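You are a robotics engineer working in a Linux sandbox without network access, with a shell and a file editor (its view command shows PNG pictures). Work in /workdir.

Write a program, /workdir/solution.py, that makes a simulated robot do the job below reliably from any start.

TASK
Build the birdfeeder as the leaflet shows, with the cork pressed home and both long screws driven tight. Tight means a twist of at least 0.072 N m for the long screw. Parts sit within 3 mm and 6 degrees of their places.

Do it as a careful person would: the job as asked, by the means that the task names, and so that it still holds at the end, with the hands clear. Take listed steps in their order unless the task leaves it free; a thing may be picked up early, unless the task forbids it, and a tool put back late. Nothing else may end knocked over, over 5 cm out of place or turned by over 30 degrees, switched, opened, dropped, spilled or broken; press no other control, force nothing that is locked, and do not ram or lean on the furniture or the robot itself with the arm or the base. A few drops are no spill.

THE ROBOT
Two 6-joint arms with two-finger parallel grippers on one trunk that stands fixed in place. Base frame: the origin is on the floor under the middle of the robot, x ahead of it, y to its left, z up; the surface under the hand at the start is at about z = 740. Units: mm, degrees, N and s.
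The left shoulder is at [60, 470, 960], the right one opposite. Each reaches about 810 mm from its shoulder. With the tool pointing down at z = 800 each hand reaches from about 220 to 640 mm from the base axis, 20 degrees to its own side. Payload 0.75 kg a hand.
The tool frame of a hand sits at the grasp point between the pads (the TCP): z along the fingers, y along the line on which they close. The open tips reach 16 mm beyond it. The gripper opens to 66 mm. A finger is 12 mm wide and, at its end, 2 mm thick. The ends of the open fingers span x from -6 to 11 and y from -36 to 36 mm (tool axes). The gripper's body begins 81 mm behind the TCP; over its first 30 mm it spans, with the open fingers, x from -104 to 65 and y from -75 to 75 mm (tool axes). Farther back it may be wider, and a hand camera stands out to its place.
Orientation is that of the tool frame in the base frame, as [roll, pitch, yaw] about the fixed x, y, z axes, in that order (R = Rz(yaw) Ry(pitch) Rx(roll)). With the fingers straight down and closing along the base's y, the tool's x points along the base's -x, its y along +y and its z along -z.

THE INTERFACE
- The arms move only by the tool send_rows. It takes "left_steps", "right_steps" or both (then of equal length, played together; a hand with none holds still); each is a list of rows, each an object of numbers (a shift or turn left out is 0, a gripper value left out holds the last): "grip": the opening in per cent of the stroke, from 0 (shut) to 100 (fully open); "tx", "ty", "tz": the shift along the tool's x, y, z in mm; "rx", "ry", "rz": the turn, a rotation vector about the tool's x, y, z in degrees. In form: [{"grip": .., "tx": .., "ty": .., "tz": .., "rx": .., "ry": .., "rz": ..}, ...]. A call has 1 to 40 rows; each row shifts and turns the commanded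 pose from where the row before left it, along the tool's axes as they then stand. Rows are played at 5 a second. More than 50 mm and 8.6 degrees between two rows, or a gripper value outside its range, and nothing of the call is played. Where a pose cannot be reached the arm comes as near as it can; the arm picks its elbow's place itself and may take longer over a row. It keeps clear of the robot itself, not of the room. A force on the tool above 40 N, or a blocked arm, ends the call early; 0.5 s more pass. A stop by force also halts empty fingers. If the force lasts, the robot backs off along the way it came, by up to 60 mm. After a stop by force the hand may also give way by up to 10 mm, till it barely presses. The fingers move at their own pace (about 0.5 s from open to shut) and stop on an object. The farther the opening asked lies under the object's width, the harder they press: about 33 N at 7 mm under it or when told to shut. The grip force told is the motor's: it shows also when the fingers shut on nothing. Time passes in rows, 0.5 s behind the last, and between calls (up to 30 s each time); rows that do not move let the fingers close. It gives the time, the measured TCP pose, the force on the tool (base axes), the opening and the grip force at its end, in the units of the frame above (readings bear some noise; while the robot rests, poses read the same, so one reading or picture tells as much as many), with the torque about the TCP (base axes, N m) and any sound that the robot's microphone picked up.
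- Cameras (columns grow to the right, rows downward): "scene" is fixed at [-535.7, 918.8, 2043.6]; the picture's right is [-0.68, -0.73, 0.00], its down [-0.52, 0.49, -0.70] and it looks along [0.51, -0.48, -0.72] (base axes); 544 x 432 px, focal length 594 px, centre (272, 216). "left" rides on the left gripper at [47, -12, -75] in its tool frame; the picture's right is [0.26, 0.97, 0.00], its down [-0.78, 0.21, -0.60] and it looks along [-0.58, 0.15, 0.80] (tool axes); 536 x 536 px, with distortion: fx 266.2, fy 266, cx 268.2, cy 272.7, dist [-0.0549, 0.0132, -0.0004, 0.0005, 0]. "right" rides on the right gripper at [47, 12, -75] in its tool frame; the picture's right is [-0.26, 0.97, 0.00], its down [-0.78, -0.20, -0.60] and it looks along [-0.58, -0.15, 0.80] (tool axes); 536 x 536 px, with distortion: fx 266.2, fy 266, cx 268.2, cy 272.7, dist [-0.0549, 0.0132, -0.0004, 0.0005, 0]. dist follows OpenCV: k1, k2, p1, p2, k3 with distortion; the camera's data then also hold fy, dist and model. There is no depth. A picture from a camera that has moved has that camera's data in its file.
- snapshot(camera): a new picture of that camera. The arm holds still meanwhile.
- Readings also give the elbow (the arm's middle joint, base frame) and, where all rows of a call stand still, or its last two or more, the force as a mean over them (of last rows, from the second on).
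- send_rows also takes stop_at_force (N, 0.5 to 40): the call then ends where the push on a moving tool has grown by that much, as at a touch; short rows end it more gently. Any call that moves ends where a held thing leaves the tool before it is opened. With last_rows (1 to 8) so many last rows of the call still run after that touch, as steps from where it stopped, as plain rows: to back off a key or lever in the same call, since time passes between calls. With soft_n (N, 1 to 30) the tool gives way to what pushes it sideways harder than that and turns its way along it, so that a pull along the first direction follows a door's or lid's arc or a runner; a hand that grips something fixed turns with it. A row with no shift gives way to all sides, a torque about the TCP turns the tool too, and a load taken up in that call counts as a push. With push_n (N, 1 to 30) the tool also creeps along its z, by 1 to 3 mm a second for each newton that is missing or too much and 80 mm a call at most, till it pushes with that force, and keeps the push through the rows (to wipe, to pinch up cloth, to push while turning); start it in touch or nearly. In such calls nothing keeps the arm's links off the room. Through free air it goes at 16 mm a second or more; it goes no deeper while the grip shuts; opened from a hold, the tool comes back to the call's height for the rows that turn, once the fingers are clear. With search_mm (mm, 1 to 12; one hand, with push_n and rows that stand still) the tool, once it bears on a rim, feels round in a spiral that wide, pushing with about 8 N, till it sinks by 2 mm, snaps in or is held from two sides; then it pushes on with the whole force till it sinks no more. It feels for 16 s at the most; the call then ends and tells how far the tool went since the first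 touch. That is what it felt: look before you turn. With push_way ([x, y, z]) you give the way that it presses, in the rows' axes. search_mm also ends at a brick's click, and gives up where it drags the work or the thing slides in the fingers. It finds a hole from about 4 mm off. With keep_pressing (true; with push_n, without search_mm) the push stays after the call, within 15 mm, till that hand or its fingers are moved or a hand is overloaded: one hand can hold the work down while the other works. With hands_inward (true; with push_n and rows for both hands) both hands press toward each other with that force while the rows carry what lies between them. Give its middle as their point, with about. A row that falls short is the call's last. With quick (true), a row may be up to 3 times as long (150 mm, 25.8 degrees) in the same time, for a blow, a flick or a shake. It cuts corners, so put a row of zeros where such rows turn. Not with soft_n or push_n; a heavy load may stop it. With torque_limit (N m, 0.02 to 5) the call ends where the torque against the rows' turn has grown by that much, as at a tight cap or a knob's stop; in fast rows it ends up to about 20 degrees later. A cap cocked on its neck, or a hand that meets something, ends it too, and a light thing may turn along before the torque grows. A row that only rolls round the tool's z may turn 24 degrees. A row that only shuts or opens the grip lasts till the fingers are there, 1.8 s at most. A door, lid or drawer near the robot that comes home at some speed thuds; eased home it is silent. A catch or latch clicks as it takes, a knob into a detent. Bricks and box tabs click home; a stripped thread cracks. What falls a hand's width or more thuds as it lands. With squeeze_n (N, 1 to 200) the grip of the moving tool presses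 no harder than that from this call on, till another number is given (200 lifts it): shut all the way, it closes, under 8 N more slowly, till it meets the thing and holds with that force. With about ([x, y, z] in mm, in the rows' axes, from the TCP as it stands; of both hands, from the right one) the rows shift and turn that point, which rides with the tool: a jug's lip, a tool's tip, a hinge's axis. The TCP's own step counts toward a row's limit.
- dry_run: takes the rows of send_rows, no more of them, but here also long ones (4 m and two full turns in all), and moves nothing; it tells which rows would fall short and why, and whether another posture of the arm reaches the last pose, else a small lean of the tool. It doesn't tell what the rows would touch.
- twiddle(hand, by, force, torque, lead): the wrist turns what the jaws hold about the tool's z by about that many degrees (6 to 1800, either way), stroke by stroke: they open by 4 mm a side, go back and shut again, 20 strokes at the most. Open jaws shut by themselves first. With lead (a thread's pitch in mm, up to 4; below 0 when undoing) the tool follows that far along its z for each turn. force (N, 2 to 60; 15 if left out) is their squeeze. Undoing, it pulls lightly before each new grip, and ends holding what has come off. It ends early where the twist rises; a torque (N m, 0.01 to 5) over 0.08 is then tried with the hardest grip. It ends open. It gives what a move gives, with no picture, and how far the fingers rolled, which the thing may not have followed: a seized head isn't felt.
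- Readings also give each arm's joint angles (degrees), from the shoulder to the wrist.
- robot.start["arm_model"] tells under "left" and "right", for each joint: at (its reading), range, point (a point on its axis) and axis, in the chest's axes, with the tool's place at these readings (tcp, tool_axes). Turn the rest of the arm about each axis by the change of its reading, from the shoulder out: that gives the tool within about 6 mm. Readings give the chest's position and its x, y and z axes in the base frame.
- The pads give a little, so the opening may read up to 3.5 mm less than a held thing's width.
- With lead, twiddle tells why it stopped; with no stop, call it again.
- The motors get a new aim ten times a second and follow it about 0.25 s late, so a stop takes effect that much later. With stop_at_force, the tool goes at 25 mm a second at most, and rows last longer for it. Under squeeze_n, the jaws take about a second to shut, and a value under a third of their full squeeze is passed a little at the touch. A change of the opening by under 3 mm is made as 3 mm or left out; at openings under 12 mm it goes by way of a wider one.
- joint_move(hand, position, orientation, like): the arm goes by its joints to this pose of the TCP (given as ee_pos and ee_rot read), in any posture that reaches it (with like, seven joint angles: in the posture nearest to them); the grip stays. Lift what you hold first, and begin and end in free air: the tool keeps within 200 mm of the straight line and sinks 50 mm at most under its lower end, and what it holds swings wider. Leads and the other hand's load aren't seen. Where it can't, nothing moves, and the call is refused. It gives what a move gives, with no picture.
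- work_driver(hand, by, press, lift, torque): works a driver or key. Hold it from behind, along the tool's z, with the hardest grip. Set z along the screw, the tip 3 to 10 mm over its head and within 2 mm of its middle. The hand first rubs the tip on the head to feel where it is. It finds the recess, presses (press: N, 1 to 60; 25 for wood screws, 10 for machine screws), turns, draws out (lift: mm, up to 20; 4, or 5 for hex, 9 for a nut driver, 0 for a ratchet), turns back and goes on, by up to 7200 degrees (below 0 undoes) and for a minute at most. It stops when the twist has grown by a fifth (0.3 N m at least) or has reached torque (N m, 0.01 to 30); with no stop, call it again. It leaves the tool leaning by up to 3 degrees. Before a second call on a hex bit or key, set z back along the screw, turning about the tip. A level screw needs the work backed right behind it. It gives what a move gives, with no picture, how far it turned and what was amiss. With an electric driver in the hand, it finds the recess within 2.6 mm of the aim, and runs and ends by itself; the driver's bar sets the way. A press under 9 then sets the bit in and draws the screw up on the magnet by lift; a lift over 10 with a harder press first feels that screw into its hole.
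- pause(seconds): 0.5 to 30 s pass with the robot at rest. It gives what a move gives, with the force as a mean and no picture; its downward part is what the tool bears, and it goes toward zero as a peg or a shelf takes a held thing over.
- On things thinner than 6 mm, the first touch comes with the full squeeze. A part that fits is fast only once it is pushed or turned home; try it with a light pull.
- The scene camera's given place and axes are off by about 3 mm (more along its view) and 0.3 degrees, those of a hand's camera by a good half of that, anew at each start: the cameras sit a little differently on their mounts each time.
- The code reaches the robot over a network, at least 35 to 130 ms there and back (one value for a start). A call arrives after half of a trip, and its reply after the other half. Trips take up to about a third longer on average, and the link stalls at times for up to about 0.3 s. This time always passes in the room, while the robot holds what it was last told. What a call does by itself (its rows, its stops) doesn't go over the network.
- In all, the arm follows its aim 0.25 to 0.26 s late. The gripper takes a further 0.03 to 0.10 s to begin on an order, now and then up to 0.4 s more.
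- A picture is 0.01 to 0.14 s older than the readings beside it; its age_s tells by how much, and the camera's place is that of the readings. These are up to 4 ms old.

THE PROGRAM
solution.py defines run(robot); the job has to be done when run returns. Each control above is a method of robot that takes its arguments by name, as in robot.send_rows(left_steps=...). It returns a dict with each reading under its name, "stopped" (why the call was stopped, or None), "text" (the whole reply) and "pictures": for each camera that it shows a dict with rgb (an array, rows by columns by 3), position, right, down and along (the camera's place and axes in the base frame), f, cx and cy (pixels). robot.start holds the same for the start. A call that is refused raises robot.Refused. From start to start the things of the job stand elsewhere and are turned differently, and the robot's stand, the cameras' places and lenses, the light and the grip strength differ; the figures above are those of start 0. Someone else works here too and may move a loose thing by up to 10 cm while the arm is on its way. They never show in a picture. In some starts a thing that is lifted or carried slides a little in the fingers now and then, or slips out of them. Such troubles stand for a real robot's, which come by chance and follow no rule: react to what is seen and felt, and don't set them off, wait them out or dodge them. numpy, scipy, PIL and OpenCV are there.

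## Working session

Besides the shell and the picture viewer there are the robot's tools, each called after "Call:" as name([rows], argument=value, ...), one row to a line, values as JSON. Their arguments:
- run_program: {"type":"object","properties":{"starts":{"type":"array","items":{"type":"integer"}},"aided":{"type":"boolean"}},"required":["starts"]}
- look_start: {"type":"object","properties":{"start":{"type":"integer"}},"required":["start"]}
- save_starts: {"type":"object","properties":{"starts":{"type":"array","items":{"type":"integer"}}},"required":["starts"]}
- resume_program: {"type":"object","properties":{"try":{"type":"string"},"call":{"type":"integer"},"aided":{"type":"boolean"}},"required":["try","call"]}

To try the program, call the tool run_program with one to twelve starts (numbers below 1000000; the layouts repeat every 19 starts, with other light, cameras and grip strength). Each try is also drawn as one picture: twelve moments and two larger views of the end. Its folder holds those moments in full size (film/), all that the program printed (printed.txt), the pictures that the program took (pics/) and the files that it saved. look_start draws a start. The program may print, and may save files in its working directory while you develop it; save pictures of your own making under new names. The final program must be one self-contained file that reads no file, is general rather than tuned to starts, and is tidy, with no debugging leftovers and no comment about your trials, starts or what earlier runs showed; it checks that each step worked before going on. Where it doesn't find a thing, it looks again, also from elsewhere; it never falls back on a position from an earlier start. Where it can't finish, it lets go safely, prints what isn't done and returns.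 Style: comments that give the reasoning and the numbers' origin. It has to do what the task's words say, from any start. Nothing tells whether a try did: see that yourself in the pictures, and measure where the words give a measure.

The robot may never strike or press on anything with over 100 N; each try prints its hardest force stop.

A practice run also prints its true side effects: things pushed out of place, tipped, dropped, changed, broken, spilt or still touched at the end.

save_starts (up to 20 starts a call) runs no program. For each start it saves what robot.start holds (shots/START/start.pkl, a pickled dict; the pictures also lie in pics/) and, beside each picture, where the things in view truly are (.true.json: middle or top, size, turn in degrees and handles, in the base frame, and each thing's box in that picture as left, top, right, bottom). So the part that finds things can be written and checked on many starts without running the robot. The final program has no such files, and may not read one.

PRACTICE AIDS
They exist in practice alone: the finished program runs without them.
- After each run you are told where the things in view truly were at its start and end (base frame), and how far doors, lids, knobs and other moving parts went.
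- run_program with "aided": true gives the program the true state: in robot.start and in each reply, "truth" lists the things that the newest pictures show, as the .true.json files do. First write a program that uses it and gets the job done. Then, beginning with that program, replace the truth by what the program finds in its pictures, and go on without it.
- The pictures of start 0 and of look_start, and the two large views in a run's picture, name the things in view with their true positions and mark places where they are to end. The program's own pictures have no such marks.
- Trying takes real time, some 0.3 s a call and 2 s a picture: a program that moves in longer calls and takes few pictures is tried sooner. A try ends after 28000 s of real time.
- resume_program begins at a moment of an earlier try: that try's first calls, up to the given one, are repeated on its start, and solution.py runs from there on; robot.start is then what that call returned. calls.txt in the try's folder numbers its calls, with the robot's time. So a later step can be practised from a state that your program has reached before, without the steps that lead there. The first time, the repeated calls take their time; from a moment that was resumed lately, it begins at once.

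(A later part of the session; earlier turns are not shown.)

Call:
run_program(starts=[66,69,72,65,57,71,74,76,78,79,80], aided=true)

```text
start 66: the program ran to its end; ended at 296 s after 113 calls; force stops 0; side effects: none; picture: runs/029_start66/film.png
truly, at the start (base frame, mm): feeder base middle [366.0, -57.0, 754.0], turned -94.0 degrees; seed wedge middle [198.0, 43.0, 756.0], turned -91.0 degrees; feeder gable middle [414.0, 361.0, 790.0], turned -69.0 degrees; clear pane middle [410.0, 215.0, 782.0], turned -90.0 degrees; feeder perch middle [188.0, 228.0, 746.0], turned -92.0 degrees; feeder gable middle [259.0, 395.0, 790.0], turned -65.0 degrees; clear pane middle [470.0, 215.0, 782.0], turned -90.0 degrees; feeder perch middle [324.0, 230.0, 746.0], turned -92.0 degrees; green feeder roof middle [251.0, -312.0, 761.0], turned -89.0 degrees; feeder hanger middle [408.0, -365.0, 771.0], turned -74.0 degrees; filler cork middle [418.0, -236.0, 752.0], turned -179.0 degrees; long screw middle [480.0, -210.0, 812.0], turned -90.0 degrees; long screw middle [480.0, -260.0, 812.0], turned -90.0 degrees; electric cross screwdriver middle [479.0, -383.0, 899.0], turned -90.0 degrees; way bar (green end pushed in: it drives in; red: o middle [474.0, -383.0, 848.0], slid to 5.0 (shut -5.0, open 5.0); cross screwdriver middle [480.0, -466.0, 841.0], turned -90.0 degrees
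truly, at the end (base frame, mm): feeder base middle [349.0, -5.0, 754.0], turned -90.0 degrees; seed wedge middle [348.0, -5.0, 772.0], turned -90.0 degrees; feeder gable middle [414.0, 361.0, 790.0], turned -69.0 degrees; clear pane middle [410.0, 215.0, 782.0], turned -90.0 degrees; feeder gable middle [259.0, 395.0, 790.0], turned -65.0 degrees; clear pane middle [470.0, 215.0, 782.0], turned -90.0 degrees; feeder perch middle [442.0, -6.0, 756.0], turned 90.0 degrees; green feeder roof middle [251.0, -312.0, 761.0], turned -89.0 degrees; feeder hanger middle [408.0, -365.0, 771.0], turned -74.0 degrees; filler cork middle [418.0, -236.0, 752.0], turned -179.0 degrees; long screw middle [480.0, -210.0, 812.0], turned -90.0 degrees; long screw middle [480.0, -260.0, 812.0], turned -90.0 degrees; way bar (green end pushed in: it drives in; red: o middle [474.0, -383.0, 848.0], slid to 5.0 (shut -5.0, open 5.0); electric cross screwdriver middle [479.0, -383.0, 899.0], turned -90.0 degrees; electric cross screwdriver shaft middle [480.0, -383.0, 795.0], turned to 0.0 degrees (shut 0.0, open 360.0); leaflet middle [671.0, 258.0, 873.0], turned -100.0 degrees
truly, parts that move: way bar (green end pushed in: it drives in; red: o slides from -5 (shut) to 5 (open) mm: 5 at the start, 5 to 5 on the way, 5 at the end; electric cross screwdriver shaft turns from 0 (shut) to 360 (open) degrees: 0 at the start, 0 to 0 on the way, 0 at the end
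the perch: it is out of reach
the perch: it is out of reach
the perch: it is out of reach
the perch: it is out of reach
the perch: it is out of reach
the perch: it is out of reach
the perch: it is out of reach
the perch: it is out of reach
stopped by cfg
calls 113 sim 296 real 500 cpu 121 MB 388

start 69: the program ran to its end; ended at 448 s after 156 calls; force stops 0; side effects: none; picture: runs/029_start69/film.png
truly, at the start (base frame, mm): feeder base middle [390.0, -54.0, 754.0], turned 6.0 degrees; seed wedge middle [208.0, 50.0, 756.0], turned -88.0 degrees; feeder gable middle [468.0, 411.0, 790.0], turned -69.0 degrees; clear pane middle [410.0, 215.0, 782.0], turned -90.0 degrees; feeder perch middle [336.0, 221.0, 746.0], turned -93.0 degrees; feeder gable middle [340.0, 433.0, 790.0], turned -107.0 degrees; clear pane middle [470.0, 215.0, 782.0], turned -90.0 degrees; feeder perch middle [299.0, 240.0, 756.0], turned -90.0 degrees; green feeder roof middle [276.0, -347.0, 761.0], turned -109.0 degrees; feeder hanger middle [641.0, -254.0, 771.0], turned 92.0 degrees; filler cork middle [231.0, -81.0, 752.0], turned -57.0 degrees; long screw middle [480.0, -210.0, 812.0], turned -90.0 degrees; long screw middle [480.0, -260.0, 812.0], turned -90.0 degrees; electric cross screwdriver middle [479.0, -383.0, 899.0], turned -90.0 degrees; cross screwdriver middle [480.0, -466.0, 841.0], turned -90.0 degrees
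truly, at the end (base frame, mm): feeder base middle [345.0, -16.0, 754.0], turned -91.0 degrees; seed wedge middle [345.0, -15.0, 772.0], turned -91.0 degrees; feeder gable middle [468.0, 411.0, 790.0], turned -69.0 degrees; clear pane middle [410.0, 215.0, 782.0], turned -90.0 degrees; feeder perch middle [336.0, 221.0, 746.0], turned -93.0 degrees; feeder gable middle [340.0, 433.0, 790.0], turned -107.0 degrees; clear pane middle [470.0, 215.0, 782.0], turned -90.0 degrees; feeder perch middle [299.0, 240.0, 756.0], turned -90.0 degrees; green feeder roof middle [276.0, -347.0, 761.0], turned -109.0 degrees; feeder hanger middle [641.0, -254.0, 771.0], turned 92.0 degrees; filler cork middle [374.0, -439.0, 752.0], turned -57.0 degrees; electric cross screwdriver middle [479.0, -383.0, 899.0], turned -90.0 degrees; cross screwdriver middle [480.0, -466.0, 841.0], turned -90.0 degrees; way bar (green end pushed in: it drives in; red: o middle [474.0, -383.0, 848.0], slid to 5.0 (shut -5.0, open 5.0); electric cross screwdriver shaft middle [480.0, -383.0, 795.0], turned to 0.0 degrees (shut 0.0, open 360.0)
truly, parts that move: way bar (green end pushed in: it drives in; red: o slides from -5 (shut) to 5 (open) mm: 5 at the start, 5 to 5 on the way, 5 at the end; electric cross screwdriver shaft turns from 0 (shut) to 360 (open) degrees: 0 at the start, 0 to 0 on the way, 0 at the end
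Stopped: gave up on the perch. Not done: fitting the perch, fitting the gable, fitting the pane, fitting the roof, fitting the cork, pressing the cork, fitting the hanger, fitting the screw, driving the screws.
calls 156 sim 448 real 489 cpu 66 MB 371

start 72: the program ran to its end; ended at 1323 s after 563 calls; force stops 0; side effects: none; picture: runs/029_start72/film.png
truly, at the start (base frame, mm): feeder base middle [537.0, 51.0, 754.0], turned -4.0 degrees; seed wedge middle [289.0, 132.0, 756.0], turned -87.0 degrees; feeder gable middle [651.0, 432.0, 790.0], turned -80.0 degrees; clear pane middle [510.0, 315.0, 782.0], turned -90.0 degrees; feeder perch middle [275.0, 340.0, 746.0], turned -89.0 degrees; feeder gable middle [509.0, 474.0, 790.0], turned -100.0 degrees; clear pane middle [570.0, 315.0, 782.0], turned -90.0 degrees; feeder perch middle [445.0, 295.0, 746.0], turned -94.0 degrees; green feeder roof middle [365.0, -224.0, 761.0], turned -92.0 degrees; feeder hanger middle [512.0, -234.0, 771.0], turned 85.0 degrees; filler cork middle [363.0, -7.0, 752.0], turned -125.0 degrees; long screw middle [580.0, -110.0, 812.0], turned -90.0 degrees; long screw middle [580.0, -160.0, 812.0], turned -90.0 degrees; electric cross screwdriver middle [579.0, -283.0, 899.0], turned -90.0 degrees; way bar (green end pushed in: it drives in; red: o middle [574.0, -283.0, 848.0], slid to 5.0 (shut -5.0, open 5.0); electric cross screwdriver shaft middle [580.0, -283.0, 795.0], turned to 0.0 degrees (shut 0.0, open 360.0)
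truly, at the end (base frame, mm): feeder base middle [328.0, -155.0, 754.0], turned 88.0 degrees; seed wedge middle [328.0, -154.0, 772.0], turned -92.0 degrees; feeder gable middle [332.0, -79.0, 806.0], turned -92.0 degrees; feeder perch middle [234.0, -150.0, 756.0], turned -92.0 degrees; feeder gable middle [325.0, -230.0, 806.0], turned 87.0 degrees; clear pane middle [292.0, -152.0, 812.0], turned -92.0 degrees; feeder perch middle [423.0, -157.0, 756.0], turned -92.0 degrees; green feeder roof middle [329.0, -154.0, 853.0], turned -93.0 degrees; feeder hanger middle [329.0, -154.0, 905.0], turned -93.0 degrees; filler cork middle [329.0, -154.0, 874.0], turned -128.0 degrees; long screw middle [331.0, -80.0, 815.0], turned -130.0 degrees; long screw middle [326.0, -230.0, 815.0], turned -129.0 degrees; cross screwdriver middle [580.0, -366.0, 841.0], turned -90.0 degrees; electric cross screwdriver middle [577.0, -283.0, 899.0], turned -91.0 degrees; electric cross screwdriver shaft middle [580.0, -283.0, 795.0], turned to -4688.6 degrees (shut 0.0, open 360.0)
truly, parts that move: way bar (green end pushed in: it drives in; red: o slides from -5 (shut) to 5 (open) mm: 5 at the start, 5 to 5 on the way, 5 at the end; electric cross screwdriver shaft turns from 0 (shut) to 360 (open) degrees: 0 at the start, -4688.6 to 0 on the way, -4688.6 at the end
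The birdfeeder is built.
calls 563 sim 1323 real 1449 cpu 107 MB 386

start 65: the program ran to its end; ended at 1388 s after 613 calls; force stops 0; side effects: none; picture: runs/029_start65/film.png
truly, at the start (base frame, mm): feeder base middle [548.0, 91.0, 754.0], turned -87.0 degrees; seed wedge middle [275.0, 27.0, 756.0], turned -173.0 degrees; feeder gable middle [616.0, 467.0, 790.0], turned -72.0 degrees; clear pane middle [460.0, 315.0, 782.0], turned -90.0 degrees; feeder perch middle [271.0, 221.0, 746.0], turned -68.0 degrees; feeder gable middle [387.0, 509.0, 790.0], turned -127.0 degrees; clear pane middle [520.0, 315.0, 782.0], turned -90.0 degrees; feeder perch middle [383.0, 309.0, 746.0], turned -100.0 degrees; green feeder roof middle [345.0, -216.0, 761.0], turned -86.0 degrees; feeder hanger middle [528.0, -61.0, 771.0], turned 6.0 degrees; filler cork middle [384.0, -5.0, 752.0], turned -96.0 degrees; long screw middle [530.0, -110.0, 812.0], turned -90.0 degrees; long screw middle [530.0, -160.0, 812.0], turned -90.0 degrees; electric cross screwdriver middle [529.0, -283.0, 899.0], turned -90.0 degrees; electric cross screwdriver shaft middle [530.0, -283.0, 795.0], turned to 0.0 degrees (shut 0.0, open 360.0); cross screwdriver middle [530.0, -366.0, 841.0], turned -90.0 degrees
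truly, at the end (base frame, mm): feeder base middle [353.0, -150.0, 754.0], turned -89.0 degrees; seed wedge middle [352.0, -151.0, 772.0], turned -89.0 degrees; feeder gable middle [351.0, -75.0, 806.0], turned -89.0 degrees; feeder perch middle [447.0, -148.0, 756.0], turned 91.0 degrees; feeder gable middle [354.0, -226.0, 806.0], turned 91.0 degrees; clear pane middle [317.0, -150.0, 812.0], turned -89.0 degrees; feeder perch middle [258.0, -151.0, 756.0], turned -89.0 degrees; green feeder roof middle [353.0, -150.0, 853.0], turned -89.0 degrees; feeder hanger middle [353.0, -151.0, 905.0], turned 91.0 degrees; filler cork middle [353.0, -150.0, 874.0], turned -96.0 degrees; long screw middle [354.0, -225.0, 815.0], turned -20.0 degrees; long screw middle [352.0, -75.0, 815.0], turned -157.0 degrees; cross screwdriver middle [530.0, -366.0, 841.0], turned -90.0 degrees; electric cross screwdriver middle [532.0, -280.0, 899.0], turned -90.0 degrees; way bar (green end pushed in: it drives in; red: o middle [526.0, -281.0, 849.0], slid to 5.0 (shut -5.0, open 5.0); electric cross screwdriver shaft middle [530.0, -282.0, 795.0], turned to -19801.4 degrees (shut 0.0, open 360.0)
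truly, parts that move: electric cross screwdriver shaft turns from 0 (shut) to 360 (open) degrees: 0 at the start, -19801.4 to 0 on the way, -19801.4 at the end; way bar (green end pushed in: it drives in; red: o slides from -5 (shut) to 5 (open) mm: 5 at the start, 5 to 5 on the way, 5 at the end
The birdfeeder is built.
calls 613 sim 1388 real 1548 cpu 115 MB 386

start 57: the program ran to its end; ended at 1308 s after 582 calls; force stops 0; side effects: none; picture: runs/029_start57/film.png
truly, at the start (base frame, mm): feeder base middle [447.0, 30.0, 754.0], turned -104.0 degrees; seed wedge middle [261.0, 10.0, 756.0], turned -78.0 degrees; feeder gable middle [453.0, 395.0, 790.0], turned -99.0 degrees; clear pane middle [410.0, 265.0, 782.0], turned -90.0 degrees; feeder perch middle [215.0, 283.0, 746.0], turned -91.0 degrees; feeder gable middle [261.0, 479.0, 790.0], turned -115.0 degrees; clear pane middle [470.0, 265.0, 782.0], turned -90.0 degrees; feeder perch middle [368.0, 313.0, 746.0], turned -92.0 degrees; green feeder roof middle [255.0, -278.0, 761.0], turned -84.0 degrees; feeder hanger middle [411.0, -225.0, 771.0], turned -105.0 degrees; filler cork middle [216.0, 136.0, 752.0], turned 28.0 degrees; long screw middle [480.0, -160.0, 812.0], turned -90.0 degrees; long screw middle [480.0, -210.0, 812.0], turned -90.0 degrees; electric cross screwdriver middle [479.0, -333.0, 899.0], turned -90.0 degrees; cross screwdriver middle [480.0, -416.0, 841.0], turned -90.0 degrees
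truly, at the end (base frame, mm): feeder base middle [342.0, -160.0, 754.0], turned -90.0 degrees; seed wedge middle [342.0, -160.0, 772.0], turned -90.0 degrees; feeder gable middle [342.0, -85.0, 806.0], turned -90.0 degrees; feeder perch middle [248.0, -159.0, 756.0], turned -90.0 degrees; feeder gable middle [342.0, -235.0, 806.0], turned 90.0 degrees; clear pane middle [306.0, -159.0, 812.0], turned -90.0 degrees; feeder perch middle [436.0, -159.0, 756.0], turned 90.0 degrees; green feeder roof middle [341.0, -159.0, 853.0], turned -90.0 degrees; feeder hanger middle [341.0, -160.0, 905.0], turned -90.0 degrees; filler cork middle [341.0, -159.0, 874.0], turned 61.0 degrees; long screw middle [342.0, -235.0, 815.0], turned -131.0 degrees; long screw middle [342.0, -85.0, 815.0], turned -161.0 degrees; cross screwdriver middle [480.0, -416.0, 841.0], turned -90.0 degrees; electric cross screwdriver middle [478.0, -331.0, 899.0], turned -90.0 degrees; way bar (green end pushed in: it drives in; red: o middle [474.0, -331.0, 848.0], slid to 5.0 (shut -5.0, open 5.0); electric cross screwdriver shaft middle [480.0, -332.0, 795.0], turned to -4667.5 degrees (shut 0.0, open 360.0)
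truly, parts that move: electric cross screwdriver shaft turns from 0 (shut) to 360 (open) degrees: 0 at the start, -4667.5 to 0 on the way, -4667.5 at the end; way bar (green end pushed in: it drives in; red: o slides from -5 (shut) to 5 (open) mm: 5 at the start, 5 to 5 on the way, 5 at the end
the perch: the grasp missed the perch
the perch: the grasp missed the perch
the perch: the grasp missed the perch
The birdfeeder is built.
calls 582 sim 1308 real 1452 cpu 105 MB 386

start 71: the program ran to its end; ended at 1344 s after 555 calls; force stops 0; side effects: none; picture: runs/029_start71/film.png
truly, at the start (base frame, mm): feeder base middle [429.0, -16.0, 754.0], turned -81.0 degrees; seed wedge middle [247.0, -9.0, 756.0], turned -103.0 degrees; feeder gable middle [533.0, 421.0, 790.0], turned -55.0 degrees; clear pane middle [460.0, 215.0, 782.0], turned -90.0 degrees; feeder perch middle [250.0, 210.0, 746.0], turned -73.0 degrees; feeder gable middle [264.0, 389.0, 790.0], turned -87.0 degrees; clear pane middle [520.0, 215.0, 782.0], turned -90.0 degrees; feeder perch middle [379.0, 244.0, 746.0], turned -91.0 degrees; green feeder roof middle [303.0, -339.0, 761.0], turned -97.0 degrees; feeder hanger middle [446.0, -258.0, 771.0], turned -83.0 degrees; filler cork middle [592.0, 11.0, 752.0], turned -2.0 degrees; long screw middle [530.0, -210.0, 812.0], turned -90.0 degrees; long screw middle [530.0, -260.0, 812.0], turned -90.0 degrees; electric cross screwdriver middle [529.0, -383.0, 899.0], turned -90.0 degrees; way bar (green end pushed in: it drives in; red: o middle [524.0, -383.0, 848.0], slid to 5.0 (shut -5.0, open 5.0); leaflet middle [724.0, 42.0, 873.0], turned -90.0 degrees
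truly, at the end (base frame, mm): feeder base middle [345.0, -166.0, 754.0], turned -95.0 degrees; seed wedge middle [345.0, -166.0, 772.0], turned -95.0 degrees; feeder gable middle [352.0, -91.0, 806.0], turned -95.0 degrees; feeder perch middle [251.0, -157.0, 756.0], turned -95.0 degrees; feeder gable middle [339.0, -240.0, 806.0], turned 85.0 degrees; clear pane middle [310.0, -162.0, 812.0], turned -95.0 degrees; feeder perch middle [439.0, -173.0, 756.0], turned -95.0 degrees; green feeder roof middle [345.0, -165.0, 853.0], turned -95.0 degrees; feeder hanger middle [346.0, -165.0, 905.0], turned 85.0 degrees; filler cork middle [345.0, -165.0, 874.0], turned -1.0 degrees; long screw middle [339.0, -241.0, 815.0], turned 127.0 degrees; long screw middle [351.0, -91.0, 815.0], turned -109.0 degrees; electric cross screwdriver middle [528.0, -380.0, 899.0], turned -90.0 degrees; cross screwdriver middle [530.0, -466.0, 841.0], turned -90.0 degrees; way bar (green end pushed in: it drives in; red: o middle [524.0, -381.0, 848.0], slid to 5.0 (shut -5.0, open 5.0); electric cross screwdriver shaft middle [530.0, -382.0, 795.0], turned to -4826.8 degrees (shut 0.0, open 360.0)
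truly, parts that move: way bar (green end pushed in: it drives in; red: o slides from -5 (shut) to 5 (open) mm: 5 at the start, 5 to 5 on the way, 5 at the end; electric cross screwdriver shaft turns from 0 (shut) to 360 (open) degrees: 0 at the start, -4826.8 to 0 on the way, -4826.8 at the end
The birdfeeder is built.
calls 555 sim 1344 real 1418 cpu 114 MB 385

start 74: the program ran to its end; ended at 1308 s after 564 calls; force stops 0; side effects: none; picture: runs/029_start74/film.png
truly, at the start (base frame, mm): feeder base middle [531.0, 47.0, 754.0], turned 86.0 degrees; seed wedge middle [307.0, 53.0, 756.0], turned -64.0 degrees; feeder gable middle [589.0, 406.0, 790.0], turned -65.0 degrees; clear pane middle [460.0, 265.0, 782.0], turned -90.0 degrees; feeder perch middle [220.0, 287.0, 746.0], turned -93.0 degrees; feeder gable middle [382.0, 448.0, 790.0], turned -115.0 degrees; clear pane middle [520.0, 265.0, 782.0], turned -90.0 degrees; feeder perch middle [393.0, 301.0, 746.0], turned -80.0 degrees; green feeder roof middle [301.0, -242.0, 761.0], turned -92.0 degrees; feeder hanger middle [447.0, -173.0, 771.0], turned -116.0 degrees; filler cork middle [375.0, -49.0, 752.0], turned -91.0 degrees; long screw middle [530.0, -160.0, 812.0], turned -90.0 degrees; long screw middle [530.0, -210.0, 812.0], turned -90.0 degrees; electric cross screwdriver middle [529.0, -333.0, 899.0], turned -90.0 degrees; cross screwdriver middle [530.0, -416.0, 841.0], turned -90.0 degrees
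truly, at the end (base frame, mm): feeder base middle [344.0, -162.0, 754.0], turned 88.0 degrees; seed wedge middle [344.0, -161.0, 772.0], turned -92.0 degrees; feeder gable middle [347.0, -86.0, 806.0], turned -92.0 degrees; feeder perch middle [250.0, -158.0, 756.0], turned -92.0 degrees; feeder gable middle [342.0, -236.0, 806.0], turned 88.0 degrees; clear pane middle [309.0, -160.0, 812.0], turned -92.0 degrees; feeder perch middle [439.0, -164.0, 756.0], turned -92.0 degrees; green feeder roof middle [344.0, -161.0, 853.0], turned -92.0 degrees; feeder hanger middle [344.0, -161.0, 905.0], turned -92.0 degrees; filler cork middle [344.0, -161.0, 874.0], turned -30.0 degrees; long screw middle [347.0, -87.0, 815.0], turned -163.0 degrees; long screw middle [342.0, -237.0, 815.0], turned -137.0 degrees; cross screwdriver middle [530.0, -416.0, 841.0], turned -90.0 degrees; electric cross screwdriver middle [532.0, -333.0, 899.0], turned -91.0 degrees; way bar (green end pushed in: it drives in; red: o middle [526.0, -332.0, 849.0], slid to 5.0 (shut -5.0, open 5.0); electric cross screwdriver shaft middle [530.0, -332.0, 795.0], turned to -16570.9 degrees (shut 0.0, open 360.0)
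truly, parts that move: electric cross screwdriver shaft turns from 0 (shut) to 360 (open) degrees: 0 at the start, -16570.9 to 0 on the way, -16570.9 at the end; way bar (green end pushed in: it drives in; red: o slides from -5 (shut) to 5 (open) mm: 5 at the start, 5 to 5 on the way, 5 at the end
The birdfeeder is built.
calls 564 sim 1308 real 1500 cpu 105 MB 386

start 76: the program ran to its end; ended at 2133 s after 974 calls; force stops 0; side effects: feeder screw is still touched; picture: runs/029_start76/film.png
truly, at the start (base frame, mm): feeder base middle [447.0, 30.0, 754.0], turned -104.0 degrees; seed wedge middle [261.0, 10.0, 756.0], turned -78.0 degrees; feeder gable middle [453.0, 395.0, 790.0], turned -99.0 degrees; clear pane middle [410.0, 265.0, 782.0], turned -90.0 degrees; feeder perch middle [215.0, 283.0, 746.0], turned -91.0 degrees; feeder gable middle [260.0, 479.0, 790.0], turned -115.0 degrees; clear pane middle [470.0, 265.0, 782.0], turned -90.0 degrees; feeder perch middle [368.0, 313.0, 746.0], turned -92.0 degrees; green feeder roof middle [255.0, -277.0, 761.0], turned -84.0 degrees; feeder hanger middle [411.0, -225.0, 771.0], turned -105.0 degrees; filler cork middle [216.0, 136.0, 752.0], turned 28.0 degrees; long screw middle [480.0, -160.0, 812.0], turned -90.0 degrees; long screw middle [480.0, -210.0, 812.0], turned -90.0 degrees; electric cross screwdriver middle [479.0, -332.0, 899.0], turned -90.0 degrees; cross screwdriver middle [480.0, -416.0, 841.0], turned -90.0 degrees; leaflet middle [746.0, 182.0, 873.0], turned -87.0 degrees
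truly, at the end (base frame, mm): feeder base middle [342.0, 32.0, 754.0], turned -90.0 degrees; feeder perch middle [248.0, 32.0, 756.0], turned -90.0 degrees; feeder gable middle [342.0, -43.0, 806.0], turned 90.0 degrees; feeder perch middle [436.0, 31.0, 756.0], turned 90.0 degrees; green feeder roof middle [342.0, 33.0, 853.0], turned -90.0 degrees; feeder hanger middle [347.0, 15.0, 905.0], turned -89.0 degrees; filler cork middle [342.0, 33.0, 874.0], turned 58.0 degrees; long screw middle [480.0, -160.0, 812.0], turned -90.0 degrees; long screw middle [245.0, -470.0, 1074.0], turned -89.0 degrees; cross screwdriver middle [480.0, -416.0, 841.0], turned -90.0 degrees; electric cross screwdriver middle [479.0, -332.0, 899.0], turned -90.0 degrees; way bar (green end pushed in: it drives in; red: o middle [474.0, -332.0, 848.0], slid to 5.0 (shut -5.0, open 5.0); electric cross screwdriver shaft middle [480.0, -332.0, 795.0], turned to 0.0 degrees (shut 0.0, open 360.0)
truly, parts that move: electric cross screwdriver shaft turns from 0 (shut) to 360 (open) degrees: 0 at the start, 0 to 0 on the way, 0 at the end; way bar (green end pushed in: it drives in; red: o slides from -5 (shut) to 5 (open) mm: 5 at the start, 5 to 5 on the way, 5 at the end
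the screw: the screw does not go in
the screw: the screw does not go in
the screw: the screw does not go in
the screw: the right arm cannot reach
the screw: the screw does not go in
the screw: the screw does not go in
putting the screw away: the screw does not go in
Stopped: gave up on the screw. Not done: fitting the screw, driving the screws.
calls 974 sim 2133 real 2479 cpu 150 MB 385

start 78: the program ran to its end; ended at 1306 s after 545 calls; force stops 0; side effects: none; picture: runs/029_start78/film.png
truly, at the start (base frame, mm): feeder base middle [532.0, 33.0, 754.0], turned -82.0 degrees; seed wedge middle [254.0, -25.0, 756.0], turned -67.0 degrees; feeder gable middle [478.0, 474.0, 790.0], turned -70.0 degrees; clear pane middle [460.0, 265.0, 782.0], turned -90.0 degrees; feeder perch middle [246.0, 269.0, 746.0], turned -81.0 degrees; feeder gable middle [337.0, 467.0, 790.0], turned -120.0 degrees; clear pane middle [520.0, 265.0, 782.0], turned -90.0 degrees; feeder perch middle [349.0, 290.0, 756.0], turned -90.0 degrees; green feeder roof middle [308.0, -235.0, 761.0], turned -86.0 degrees; feeder hanger middle [467.0, -261.0, 771.0], turned -95.0 degrees; filler cork middle [592.0, -157.0, 752.0], turned -120.0 degrees; long screw middle [530.0, -160.0, 812.0], turned -90.0 degrees; long screw middle [530.0, -210.0, 812.0], turned -90.0 degrees; electric cross screwdriver middle [529.0, -333.0, 899.0], turned -90.0 degrees; cross screwdriver middle [530.0, -416.0, 841.0], turned -90.0 degrees
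truly, at the end (base frame, mm): feeder base middle [347.0, -157.0, 754.0], turned -88.0 degrees; feeder gable middle [344.0, -82.0, 806.0], turned -88.0 degrees; feeder perch middle [253.0, -158.0, 756.0], turned -88.0 degrees; feeder perch middle [441.0, -154.0, 756.0], turned -88.0 degrees; green feeder roof middle [347.0, -157.0, 853.0], turned -89.0 degrees; feeder hanger middle [343.0, -155.0, 905.0], turned 94.0 degrees; filler cork middle [347.0, -157.0, 874.0], turned -119.0 degrees; long screw middle [349.0, -232.0, 820.0], turned 1.0 degrees; long screw middle [343.0, -84.0, 829.0], turned -1.0 degrees; electric cross screwdriver middle [529.0, -333.0, 899.0], turned -90.0 degrees; way bar (green end pushed in: it drives in; red: o middle [524.0, -333.0, 848.0], slid to 5.0 (shut -5.0, open 5.0); electric cross screwdriver shaft middle [530.0, -333.0, 795.0], turned to 0.0 degrees (shut 0.0, open 360.0); cross screwdriver middle [530.0, -416.0, 841.0], turned -90.0 degrees
truly, parts that move: electric cross screwdriver shaft turns from 0 (shut) to 360 (open) degrees: 0 at the start, 0 to 0 on the way, 0 at the end; way bar (green end pushed in: it drives in; red: o slides from -5 (shut) to 5 (open) mm: 5 at the start, 5 to 5 on the way, 5 at the end
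~~~~~~~~~^^^^^^^^^^^^^^^^^^^^^^^^^^^^^^^^^^^^^^^^^^^^^^^^^^^^^
  File "/workdir/src/l_moves.py", line 248, in review
    points = {hand: watch_points(self.bench, hand, thing, thing.pose(), anchor)[:8] for hand in hands}
                    ~~~~~~~~~~~~^^^^^^^^^^^^^^^^^^^^^^^^^^^^^^^^^^^^^^^^^^^^^^^
  File "/workdir/src/k_plan.py", line 280, in watch_points
    note('watch', watcher.name, len(rated), np.sort([r[0] for r in rated])[:3])  # DEV
    ~~~~^^^^^^^^^^^^^^^^^^^^^^^^^^^^^^^^^^^^^^^^^^^^^^^^^^^^^^^^^^^^^^^^^^^^^^^
  File "<string>", line 40, in note
  File "<string>", line 40, in <genexpr>
    return umr_maximum(a, axis, None, out, keepdims, initial, where)
ValueError: zero-size array to reduction operation maximum which has no identity

calls 545 sim 1306 real 1489 cpu 107 MB 383

start 79: the program ran to its end; ended at 1408 s after 578 calls; force stops 1, the hardest at 40 N; side effects: none; picture: runs/029_start79/film.png
truly, at the start (base frame, mm): feeder base middle [498.0, -21.0, 754.0], turned -175.0 degrees; seed wedge middle [408.0, 261.0, 756.0], turned -102.0 degrees; feeder gable middle [512.0, 352.0, 790.0], turned -63.0 degrees; clear pane middle [460.0, 215.0, 782.0], turned -90.0 degrees; feeder perch middle [239.0, 136.0, 746.0], turned -105.0 degrees; feeder gable middle [392.0, 377.0, 790.0], turned -83.0 degrees; clear pane middle [520.0, 215.0, 782.0], turned -90.0 degrees; feeder perch middle [349.0, 240.0, 756.0], turned -90.0 degrees; green feeder roof middle [367.0, -282.0, 761.0], turned -108.0 degrees; feeder hanger middle [671.0, -225.0, 771.0], turned -89.0 degrees; filler cork middle [258.0, -112.0, 752.0], turned -75.0 degrees; long screw middle [530.0, -210.0, 812.0], turned -90.0 degrees; long screw middle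 [530.0, -260.0, 812.0], turned -90.0 degrees; electric cross screwdriver middle [529.0, -383.0, 899.0], turned -90.0 degrees; cross screwdriver middle [530.0, -466.0, 841.0], turned -90.0 degrees
truly, at the end (base frame, mm): feeder base middle [343.0, -165.0, 754.0], turned -92.0 degrees; seed wedge middle [343.0, -165.0, 772.0], turned 88.0 degrees; feeder gable middle [346.0, -90.0, 806.0], turned -92.0 degrees; feeder perch middle [438.0, -167.0, 756.0], turned -92.0 degrees; feeder gable middle [340.0, -239.0, 806.0], turned 88.0 degrees; clear pane middle [307.0, -163.0, 812.0], turned -92.0 degrees; feeder perch middle [249.0, -161.0, 756.0], turned -92.0 degrees; green feeder roof middle [343.0, -164.0, 853.0], turned -92.0 degrees; feeder hanger middle [344.0, -163.0, 905.0], turned -91.0 degrees; filler cork middle [343.0, -164.0, 874.0], turned -80.0 degrees; long screw middle [346.0, -90.0, 815.0], turned -127.0 degrees; long screw middle [341.0, -240.0, 815.0], turned -105.0 degrees; electric cross screwdriver middle [529.0, -381.0, 899.0], turned -90.0 degrees; cross screwdriver middle [530.0, -466.0, 841.0], turned -90.0 degrees; way bar (green end pushed in: it drives in; red: o middle [524.0, -381.0, 848.0], slid to 5.0 (shut -5.0, open 5.0); electric cross screwdriver shaft middle [530.0, -382.0, 795.0], turned to -4758.2 degrees (shut 0.0, open 360.0)
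truly, parts that move: electric cross screwdriver shaft turns from 0 (shut) to 360 (open) degrees: 0 at the start, -4758.2 to 0 on the way, -4758.2 at the end; way bar (green end pushed in: it drives in; red: o slides from -5 (shut) to 5 (open) mm: 5 at the start, 5 to 5 on the way, 5 at the end
the base: the grasp missed the roof
The birdfeeder is built.
calls 578 sim 1408 real 1384 cpu 126 MB 385

start 80: the program ran to its end; ended at 406 s after 147 calls; force stops 0; side effects: none; picture: runs/029_start80/film.png
truly, at the start (base frame, mm): feeder base middle [511.0, 14.0, 754.0], turned 29.0 degrees; seed wedge middle [309.0, 90.0, 756.0], turned -73.0 degrees; feeder gable middle [456.0, 488.0, 790.0], turned -81.0 degrees; clear pane middle [510.0, 265.0, 782.0], turned -90.0 degrees; feeder perch middle [341.0, 290.0, 756.0], turned -90.0 degrees; feeder gable middle [335.0, 442.0, 790.0], turned -61.0 degrees; clear pane middle [570.0, 265.0, 782.0], turned -90.0 degrees; feeder perch middle [463.0, 290.0, 746.0], turned -88.0 degrees; green feeder roof middle [340.0, -278.0, 761.0], turned -92.0 degrees; feeder hanger middle [466.0, -258.0, 771.0], turned -96.0 degrees; filler cork middle [322.0, -8.0, 752.0], turned -100.0 degrees; long screw middle [580.0, -160.0, 812.0], turned -90.0 degrees; long screw middle [580.0, -210.0, 812.0], turned -90.0 degrees; electric cross screwdriver middle [579.0, -332.0, 899.0], turned -90.0 degrees; way bar (green end pushed in: it drives in; red: o middle [574.0, -332.0, 848.0], slid to 5.0 (shut -5.0, open 5.0)
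truly, at the end (base frame, mm): feeder base middle [339.0, 31.0, 754.0], turned 89.0 degrees; seed wedge middle [339.0, 30.0, 772.0], turned -91.0 degrees; feeder gable middle [456.0, 488.0, 790.0], turned -81.0 degrees; clear pane middle [510.0, 265.0, 782.0], turned -90.0 degrees; feeder perch middle [341.0, 290.0, 756.0], turned -90.0 degrees; feeder gable middle [335.0, 442.0, 790.0], turned -61.0 degrees; clear pane middle [570.0, 265.0, 782.0], turned -90.0 degrees; feeder perch middle [433.0, 29.0, 756.0], turned -91.0 degrees; green feeder roof middle [340.0, -278.0, 761.0], turned -92.0 degrees; feeder hanger middle [466.0, -258.0, 771.0], turned -96.0 degrees; filler cork middle [298.0, 279.0, 752.0], turned -101.0 degrees; long screw middle [580.0, -160.0, 812.0], turned -90.0 degrees; long screw middle [580.0, -210.0, 812.0], turned -90.0 degrees; cross screwdriver middle [580.0, -416.0, 841.0], turned -90.0 degrees; electric cross screwdriver middle [579.0, -332.0, 899.0], turned -90.0 degrees; way bar (green end pushed in: it drives in; red: o middle [574.0, -332.0, 848.0], slid to 5.0 (shut -5.0, open 5.0)
truly, parts that move: way bar (green end pushed in: it drives in; red: o slides from -5 (shut) to 5 (open) mm: 5 at the start, 5 to 5 on the way, 5 at the end; electric cross screwdriver shaft turns from 0 (shut) to 360 (open) degrees: 0 at the start, 0 to 0 on the way, 0 at the end
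Stopped: gave up on the perch. Not done: fitting the perch, fitting the gable, fitting the pane, fitting the roof, fitting the cork, pressing the cork, fitting the hanger, fitting the screw, driving the screws.
calls 147 sim 406 real 498 cpu 59 MB 373
```

```bash
cd /workdir; tail -32 runs/029_start80/notes.txt | cut -c1-150; echo; tail -14 runs/029_start69/notes.txt | cut -c1-150
```

```text
130  366 plan perch left cost 7.99 grasp [-24.  0.  0.]  goal [247.2 31.7 756. ] 89.89 0
132  370   see l perch MOVED 0 > 272 [ 1.37 4.81 0.07 0.  -0.  0.31]
132  370   slide perch 178 192 [22. 0.]
132  370   see l perch  291 [-0.24 -0.08 0.15 0.  -0.02 -0.01]
132  370 ===== the perch
132  370 plan perch left cost 7.68 grasp [-16.  0.  0.]  goal [247.2 31.7 756. ] 89.89 0
134  374   see l perch MOVED 0 > 250 [-4.42 0.95 -0.13 -0.  0.01 -0.38]
134  374   slide perch 153 176 [26. 0.]
134  374   see l perch  287 [ 0.66 0.04 -0.06 -0.  -0.  0.04]
134  374 ===== the perch
134  374 plan perch left cost 7.17 grasp [-16.  0.  0.]  goal [247.2 31.7 756. ] 89.89 0
136  377   see l perch  276 [ 0.1  0.2  0.02 0.01 -0.01 0.01]
136  377   slide perch 156 174 [22. 0.]
136  377   see l perch  303 [ 1.04 0.09 -0.01 0.  -0.01 0. ]
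136  377 ===== the perch
136  377 plan perch left cost 7.19 grasp [-16.  0.  0.]  goal [247.1 31.7 756. ] 89.85 0
138  380   see l perch MOVED 0 > 248 [-2.9  1.42 -0.09 -0.  0.01 0.06]
138  380   slide perch 153 172 [26. 0.]
138  380   see l perch  277 [-0.6  0.01 -0.05 -0.  -0.  0.01]
138  380 ===== the perch
138  380 plan perch left cost 7.21 grasp [-16.  0.  0.]  goal [247.1 31.7 756. ] 89.85 0
140  384   see l perch MOVED 0 > 257 [ 1.02 1.79 -0.05 -0.  -0.  -0.01]
140  384   slide perch 157 177 [22. 0.]
140  384   see l perch  277 [-1.34 0.01 -0.07 -0.  0.  -0.02]
140  384 ===== the perch
140  384 plan perch left cost 7.23 grasp [16. 0. 0.]  goal [247.1 31.7 756. ] 89.85 0
142  389   see l perch MOVED 0 > 307 [-3.16 14.2 -0.05 0.  -0.  -0.29]
142  389   slide perch 164 178 [22. 0.]
142  389   see l perch  324 [-0.03 0.01 0.03 0.  0.  0. ]
142  389 ===== the perch
142  389 plan perch left cost 7.22 grasp [16. 0. 0.]  goal [247.1 31.7 756. ] 89.84 0
144  392   see l perch  0 [0. 0. 0. 0. 0. 0.]

141  392 plan perch left cost 6.10 grasp [0. 0. 0.]  goal [248.3 -14.6 755.9] 88.76 0
145  406   see l perch MOVED 0 > 199 [ 4.12 -1.27 0.04 0.  -0.01 -0.04]
145  406   slide perch 101 114 [38. 0.]
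145  406   see l perch  216 [-0.28 -0.02 0.01 0.  -0.  -0. ]
145  406 ===== the perch
145  406 plan perch left cost 6.05 grasp [ -0.  -0. -180.]  goal [248.3 -14.6 755.9] 88.76 0
148  419   see l perch MOVED 0 > 189 [10.12 1.11 -0.06 -0.  -0.02 0.04]
148  419   slide perch 86 103 [-58. -0.]
148  419   see l perch  197 [-0.17 -0.01 -0.09 -0.  -0.03 0. ]
148  419 ===== the perch
148  419 plan perch left cost 6.17 grasp [0. 0. 0.]  goal [248.3 -14.6 755.9] 88.76 0
151  432   see l perch MOVED 0 > 193 [ 3.56 -1.07 0.05 0.  -0.02 0.05]
151  432   slide perch 99 103 [6. 0.]
154  436   see l perch  0 [0. 0. 0. 0. 0. 0.]
```

```bash
cd /workdir; ls; wc -l src/*; cat tmp/cfg.json; ls runs | tail -20
```

```text
bak
dev
pics
runs
shots
solution.py
src
start0
tmp
   101 src/a_geom.py
   145 src/b_shape.py
   143 src/c_parts.py
   257 src/d_arm.py
   231 src/e_view.py
   161 src/f_hand.py
    84 src/g_space.py
   161 src/h_bench.py
   127 src/i_find.py
   206 src/j_survey.py
   281 src/k_plan.py
   379 src/l_moves.py
   409 src/m_job.py
  2685 total
{"troubles":8}
028_start64
028_start65
028_start66
028_start69
028_start71
028_start72
028_start73
028_start74
028_start75
029_start57
029_start65
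029_start66
029_start69
029_start71
029_start72
029_start74
029_start76
029_start78
029_start79
029_start80
```

```bash
cd /workdir; cat src/h_bench.py
```

```text
# ----------------------------------------------------------------------------
# The bench: both hands and all things found so far.
# ----------------------------------------------------------------------------
# Till the table has been searched, everything up to the height of a standing driver counts as taken,
# and so does the far side, where the leaflet leans.
UNSEEN = [(Shape([box(150, 900, -700, 700, TABLE, TABLE + 230, False)], step=50), np.eye(4)),
          (Shape([box(650, 900, -700, 700, TABLE, TABLE + 270, False)], step=50), np.eye(4))]
FEWEST = 20.0   # pixels of edge; fewer tell nothing


class Bench:
    def __init__(self, robot):
        self.robot, self.belief, self.things, self.unseen = robot, Belief(), [], UNSEEN
        self.left, self.right = self.hands = Hand(self, 'left'), Hand(self, 'right')

    def call(self, control, **arguments):
        try:
            reply = getattr(self.robot, control)(**arguments)
        except self.robot.Refused as refusal:
            raise Trouble(f'{control} was refused: {refusal}') from None
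        if reply.get('heard'): note('heard', reply['heard'])  # DEV
        for hand in self.hands:
            if hand.name + '_ee_pos' in reply:
                hand.moved_to(hand.solve(hand.reading(reply)))
                hand.width = reply[hand.name + '_grip_width']
        return reply

    def other(self, hand):
        return self.right if hand is self.left else self.left

    def of(self, kind):
        return [thing for thing in self.things if thing.kind is kind]

    def solids(self, without=()):
        """The things that are in no hand, but for those named and what rests in them."""
        return self.unseen + [(thing.shape, thing.pose()) for thing in self.things
                              if not thing.missing() and not {*thing.carriers()} & {*without, *self.hands}]

    def space(self, hand, without=(), postures=None):
        """The other arm counts where it stands, unless other postures, or none, are given."""
        other = self.other(hand)
        return Space(hand, self.solids(without), other, [other.q] if postures is None else postures)

    def make_way(self, hand, postures):
        """Parks the other arm if it is near any of the postures."""
        other = self.other(hand)
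        space = Space(hand, [], other, [other.q], furniture=False)
        if any(space.room(q, OPENING, hand.load(), 30) < 30 for q in postures if q is not None):
            self.park(other)

    def travel(self, hand, goal, width=None, may_park=True):
        """Takes the hand to the joint angles; the other arm makes way if it has to. Out of a narrow place
        it goes slowly, and then needs less of a berth."""
        if goal is None:
            raise Trouble(f'the {hand.name} arm cannot reach')
        widest, speed = max(hand.width, width or 0), FAST if hand.held is None else 0.75 * FAST
        for berth in (BERTH, BERTH, 12, 7, 3):
            path = self.space(hand).route(hand.q, goal, widest, hand.load(), berth=berth)
            if path is not None:
                note('berth', berth) if berth < BERTH else 0  # DEV
                return hand.follow(path, speed * (berth / BERTH) ** 0.7, width)
            if may_park:
                self.park(self.other(hand))
        raise Trouble(f'no free way for the {hand.name} arm')

    def visit(self, hand, postures):
        """Takes the empty hand to the first of the postures that has a free way; tells whether one had."""
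        for q in postures:
            if q is hand.q:
                return True
            path = self.space(hand).route(hand.q, q, OPENING, tries=10)
            if path is not None:
                hand.follow(path, FAST, OPENING)
                return True
        return False

    def park(self, hand):
        """Takes the hand to its own side, high up."""
        goal = hand.joints_for(pose((290, 470 * hand.side, 1070), facing(0)))
        if np.abs(goal - hand.q).max() > 5:
            self.travel(hand, goal, may_park=False)

    def snap(self, hand):
        picture = self.call('snapshot', camera=hand.name)['pictures'][hand.name]
        hand.moved_to(hand.solve(given_pose(picture) @ inv(hand.mount)))
        return View(hand, picture, hand.q, hand.width)

    def add(self, kind, T, deviations, parent=None):
        self.things.append(Thing(self.belief, kind, T, deviations, parent))
        return self.things[-1]

    def screens(self, point, thing=None):
        """What may hide the thing from a viewpoint: the other things and the other gripper, in the camera's frame."""
        other, back = self.other(point.arm), inv(point.pose())
        solids = [(t.shape, t.pose()) for t in self.things if t is not thing and not t.missing()] + [(other.gripper(), other.pose())]
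        return [(shape, back @ T) for shape, T in solids]

    def match(self, view, thing, guess=None):
        """The thing's fit in the view; None if it does not show there. Low views show fewer of its edges
        than those from above, by which it was found."""
        expected, doubt = self.belief.relative(view, thing)[0], self.belief.doubt(view, thing)
        match = view.match(thing.shape, expected, doubt, self.screens(view, thing), guess, 8 if guess is None else 12)
        return match if match and match.support >= min(thing.kind.least, 0.32) and match.length >= FEWEST else None

    def absorb(self, views, thing, guess=None):
        """Learns from each view in turn; tells how many pixels of edge then fit in all."""
        matches = []
        for view in views:
            matches.append(self.match(view, thing, guess))
            if matches[-1]:
                self.belief.learn(view, thing, matches[-1].T, matches[-1].weight, matches[-1].pull)
        matches[:-1] = [match and self.match(view, thing) for view, match in zip(views, matches[:-1])]
        return sum(match.length for match in matches if match)

    def slide(self, views, thing):
        """Long edges go on fitting where a thing has been slid along them. So shifts along its axes are tried, up
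        to the 10 cm that someone may move it: edges that show count for a shift, those that are due against it.
        Tells whether one was clearly better, and then has the thing there."""
        sights = [(view, self.belief.relative(view, thing)[0], self.screens(view, thing)) for view in views]

        def merit(shift):
            total = 0.0
            for view, T, screens in sights:
                rows = view.visible(thing.shape, T @ pose(shift), screens, stride=2)
                if len(rows):
                    edges = Edges(view.lens, rows, T @ pose(shift), 2 * thing.shape.step)
                    total += 4 * (view.nearest(edges, 1.5)[1] - 0.7 * thing.kind.least * view.arm.clarity) @ edges.share
            return total

        shifts = [by * axis for axis in (EX, EY)[:1 if thing.kind is PERCH else 2] for by in range(-102, 103, 4) if abs(by) > 4]
        here, (best, k) = merit(np.zeros(3)), max((merit(shift), k) for k, shift in enumerate(shifts))
        note('  slide', thing.kind.name, int(here), int(best), shifts[k][:2])  # DEV
        if best < here + 0.05 * abs(here) + 5:
            return False
        thing.T = thing.T @ pose(shifts[k])
        self.belief.loosen(thing.block, np.r_[3 * np.abs(unit(shifts[k])), 0, 0, 0])
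        return True

    def measure(self, views, thing, upset=None):
        """Learns from the views; tells whether they show the thing. upset: the covariance of a disturbance
        that it may have had, which is believed only if it brings clearly more edges to fit."""
        before = self.belief.state()
        was = [self.belief.relative(view, thing)[0] for view in views]  # DEV
        length = self.absorb(views, thing)
        # The larger a thing, the more of its edges may fit somewhere by chance.
        chance = 2 * math.sqrt(thing.shape.half[:2].prod()) / 3
        needed = max(1.12 * length + 15 if thing.seat is None else 1.2 * length + 15 + chance, FEWEST + chance)
        best = self.belief.state()
        steady = length  # DEV
        for first in range(0 if upset is None else len(views)):
            self.belief.restore(before)
            self.belief.loosen(thing.block, upset)
            moved = self.absorb(views[first:] + views[:first], thing)
            if moved > needed:
                length, needed, best = moved, moved, self.belief.state()
        self.belief.restore(best)
        note('  see', ''.join(view.arm.name[0] for view in views), thing.kind.name, 'MOVED %d >' % steady if steady != length else '', int(length), tw(inv(was[0]) @ self.belief.relative(views[0], thing)[0]))  # DEV
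        for k, view in enumerate(views): record(len(views) - 1 - k, thing.kind.name, was[k], self.belief.relative(view, thing)[0])  # DEV
        return length > 0
```

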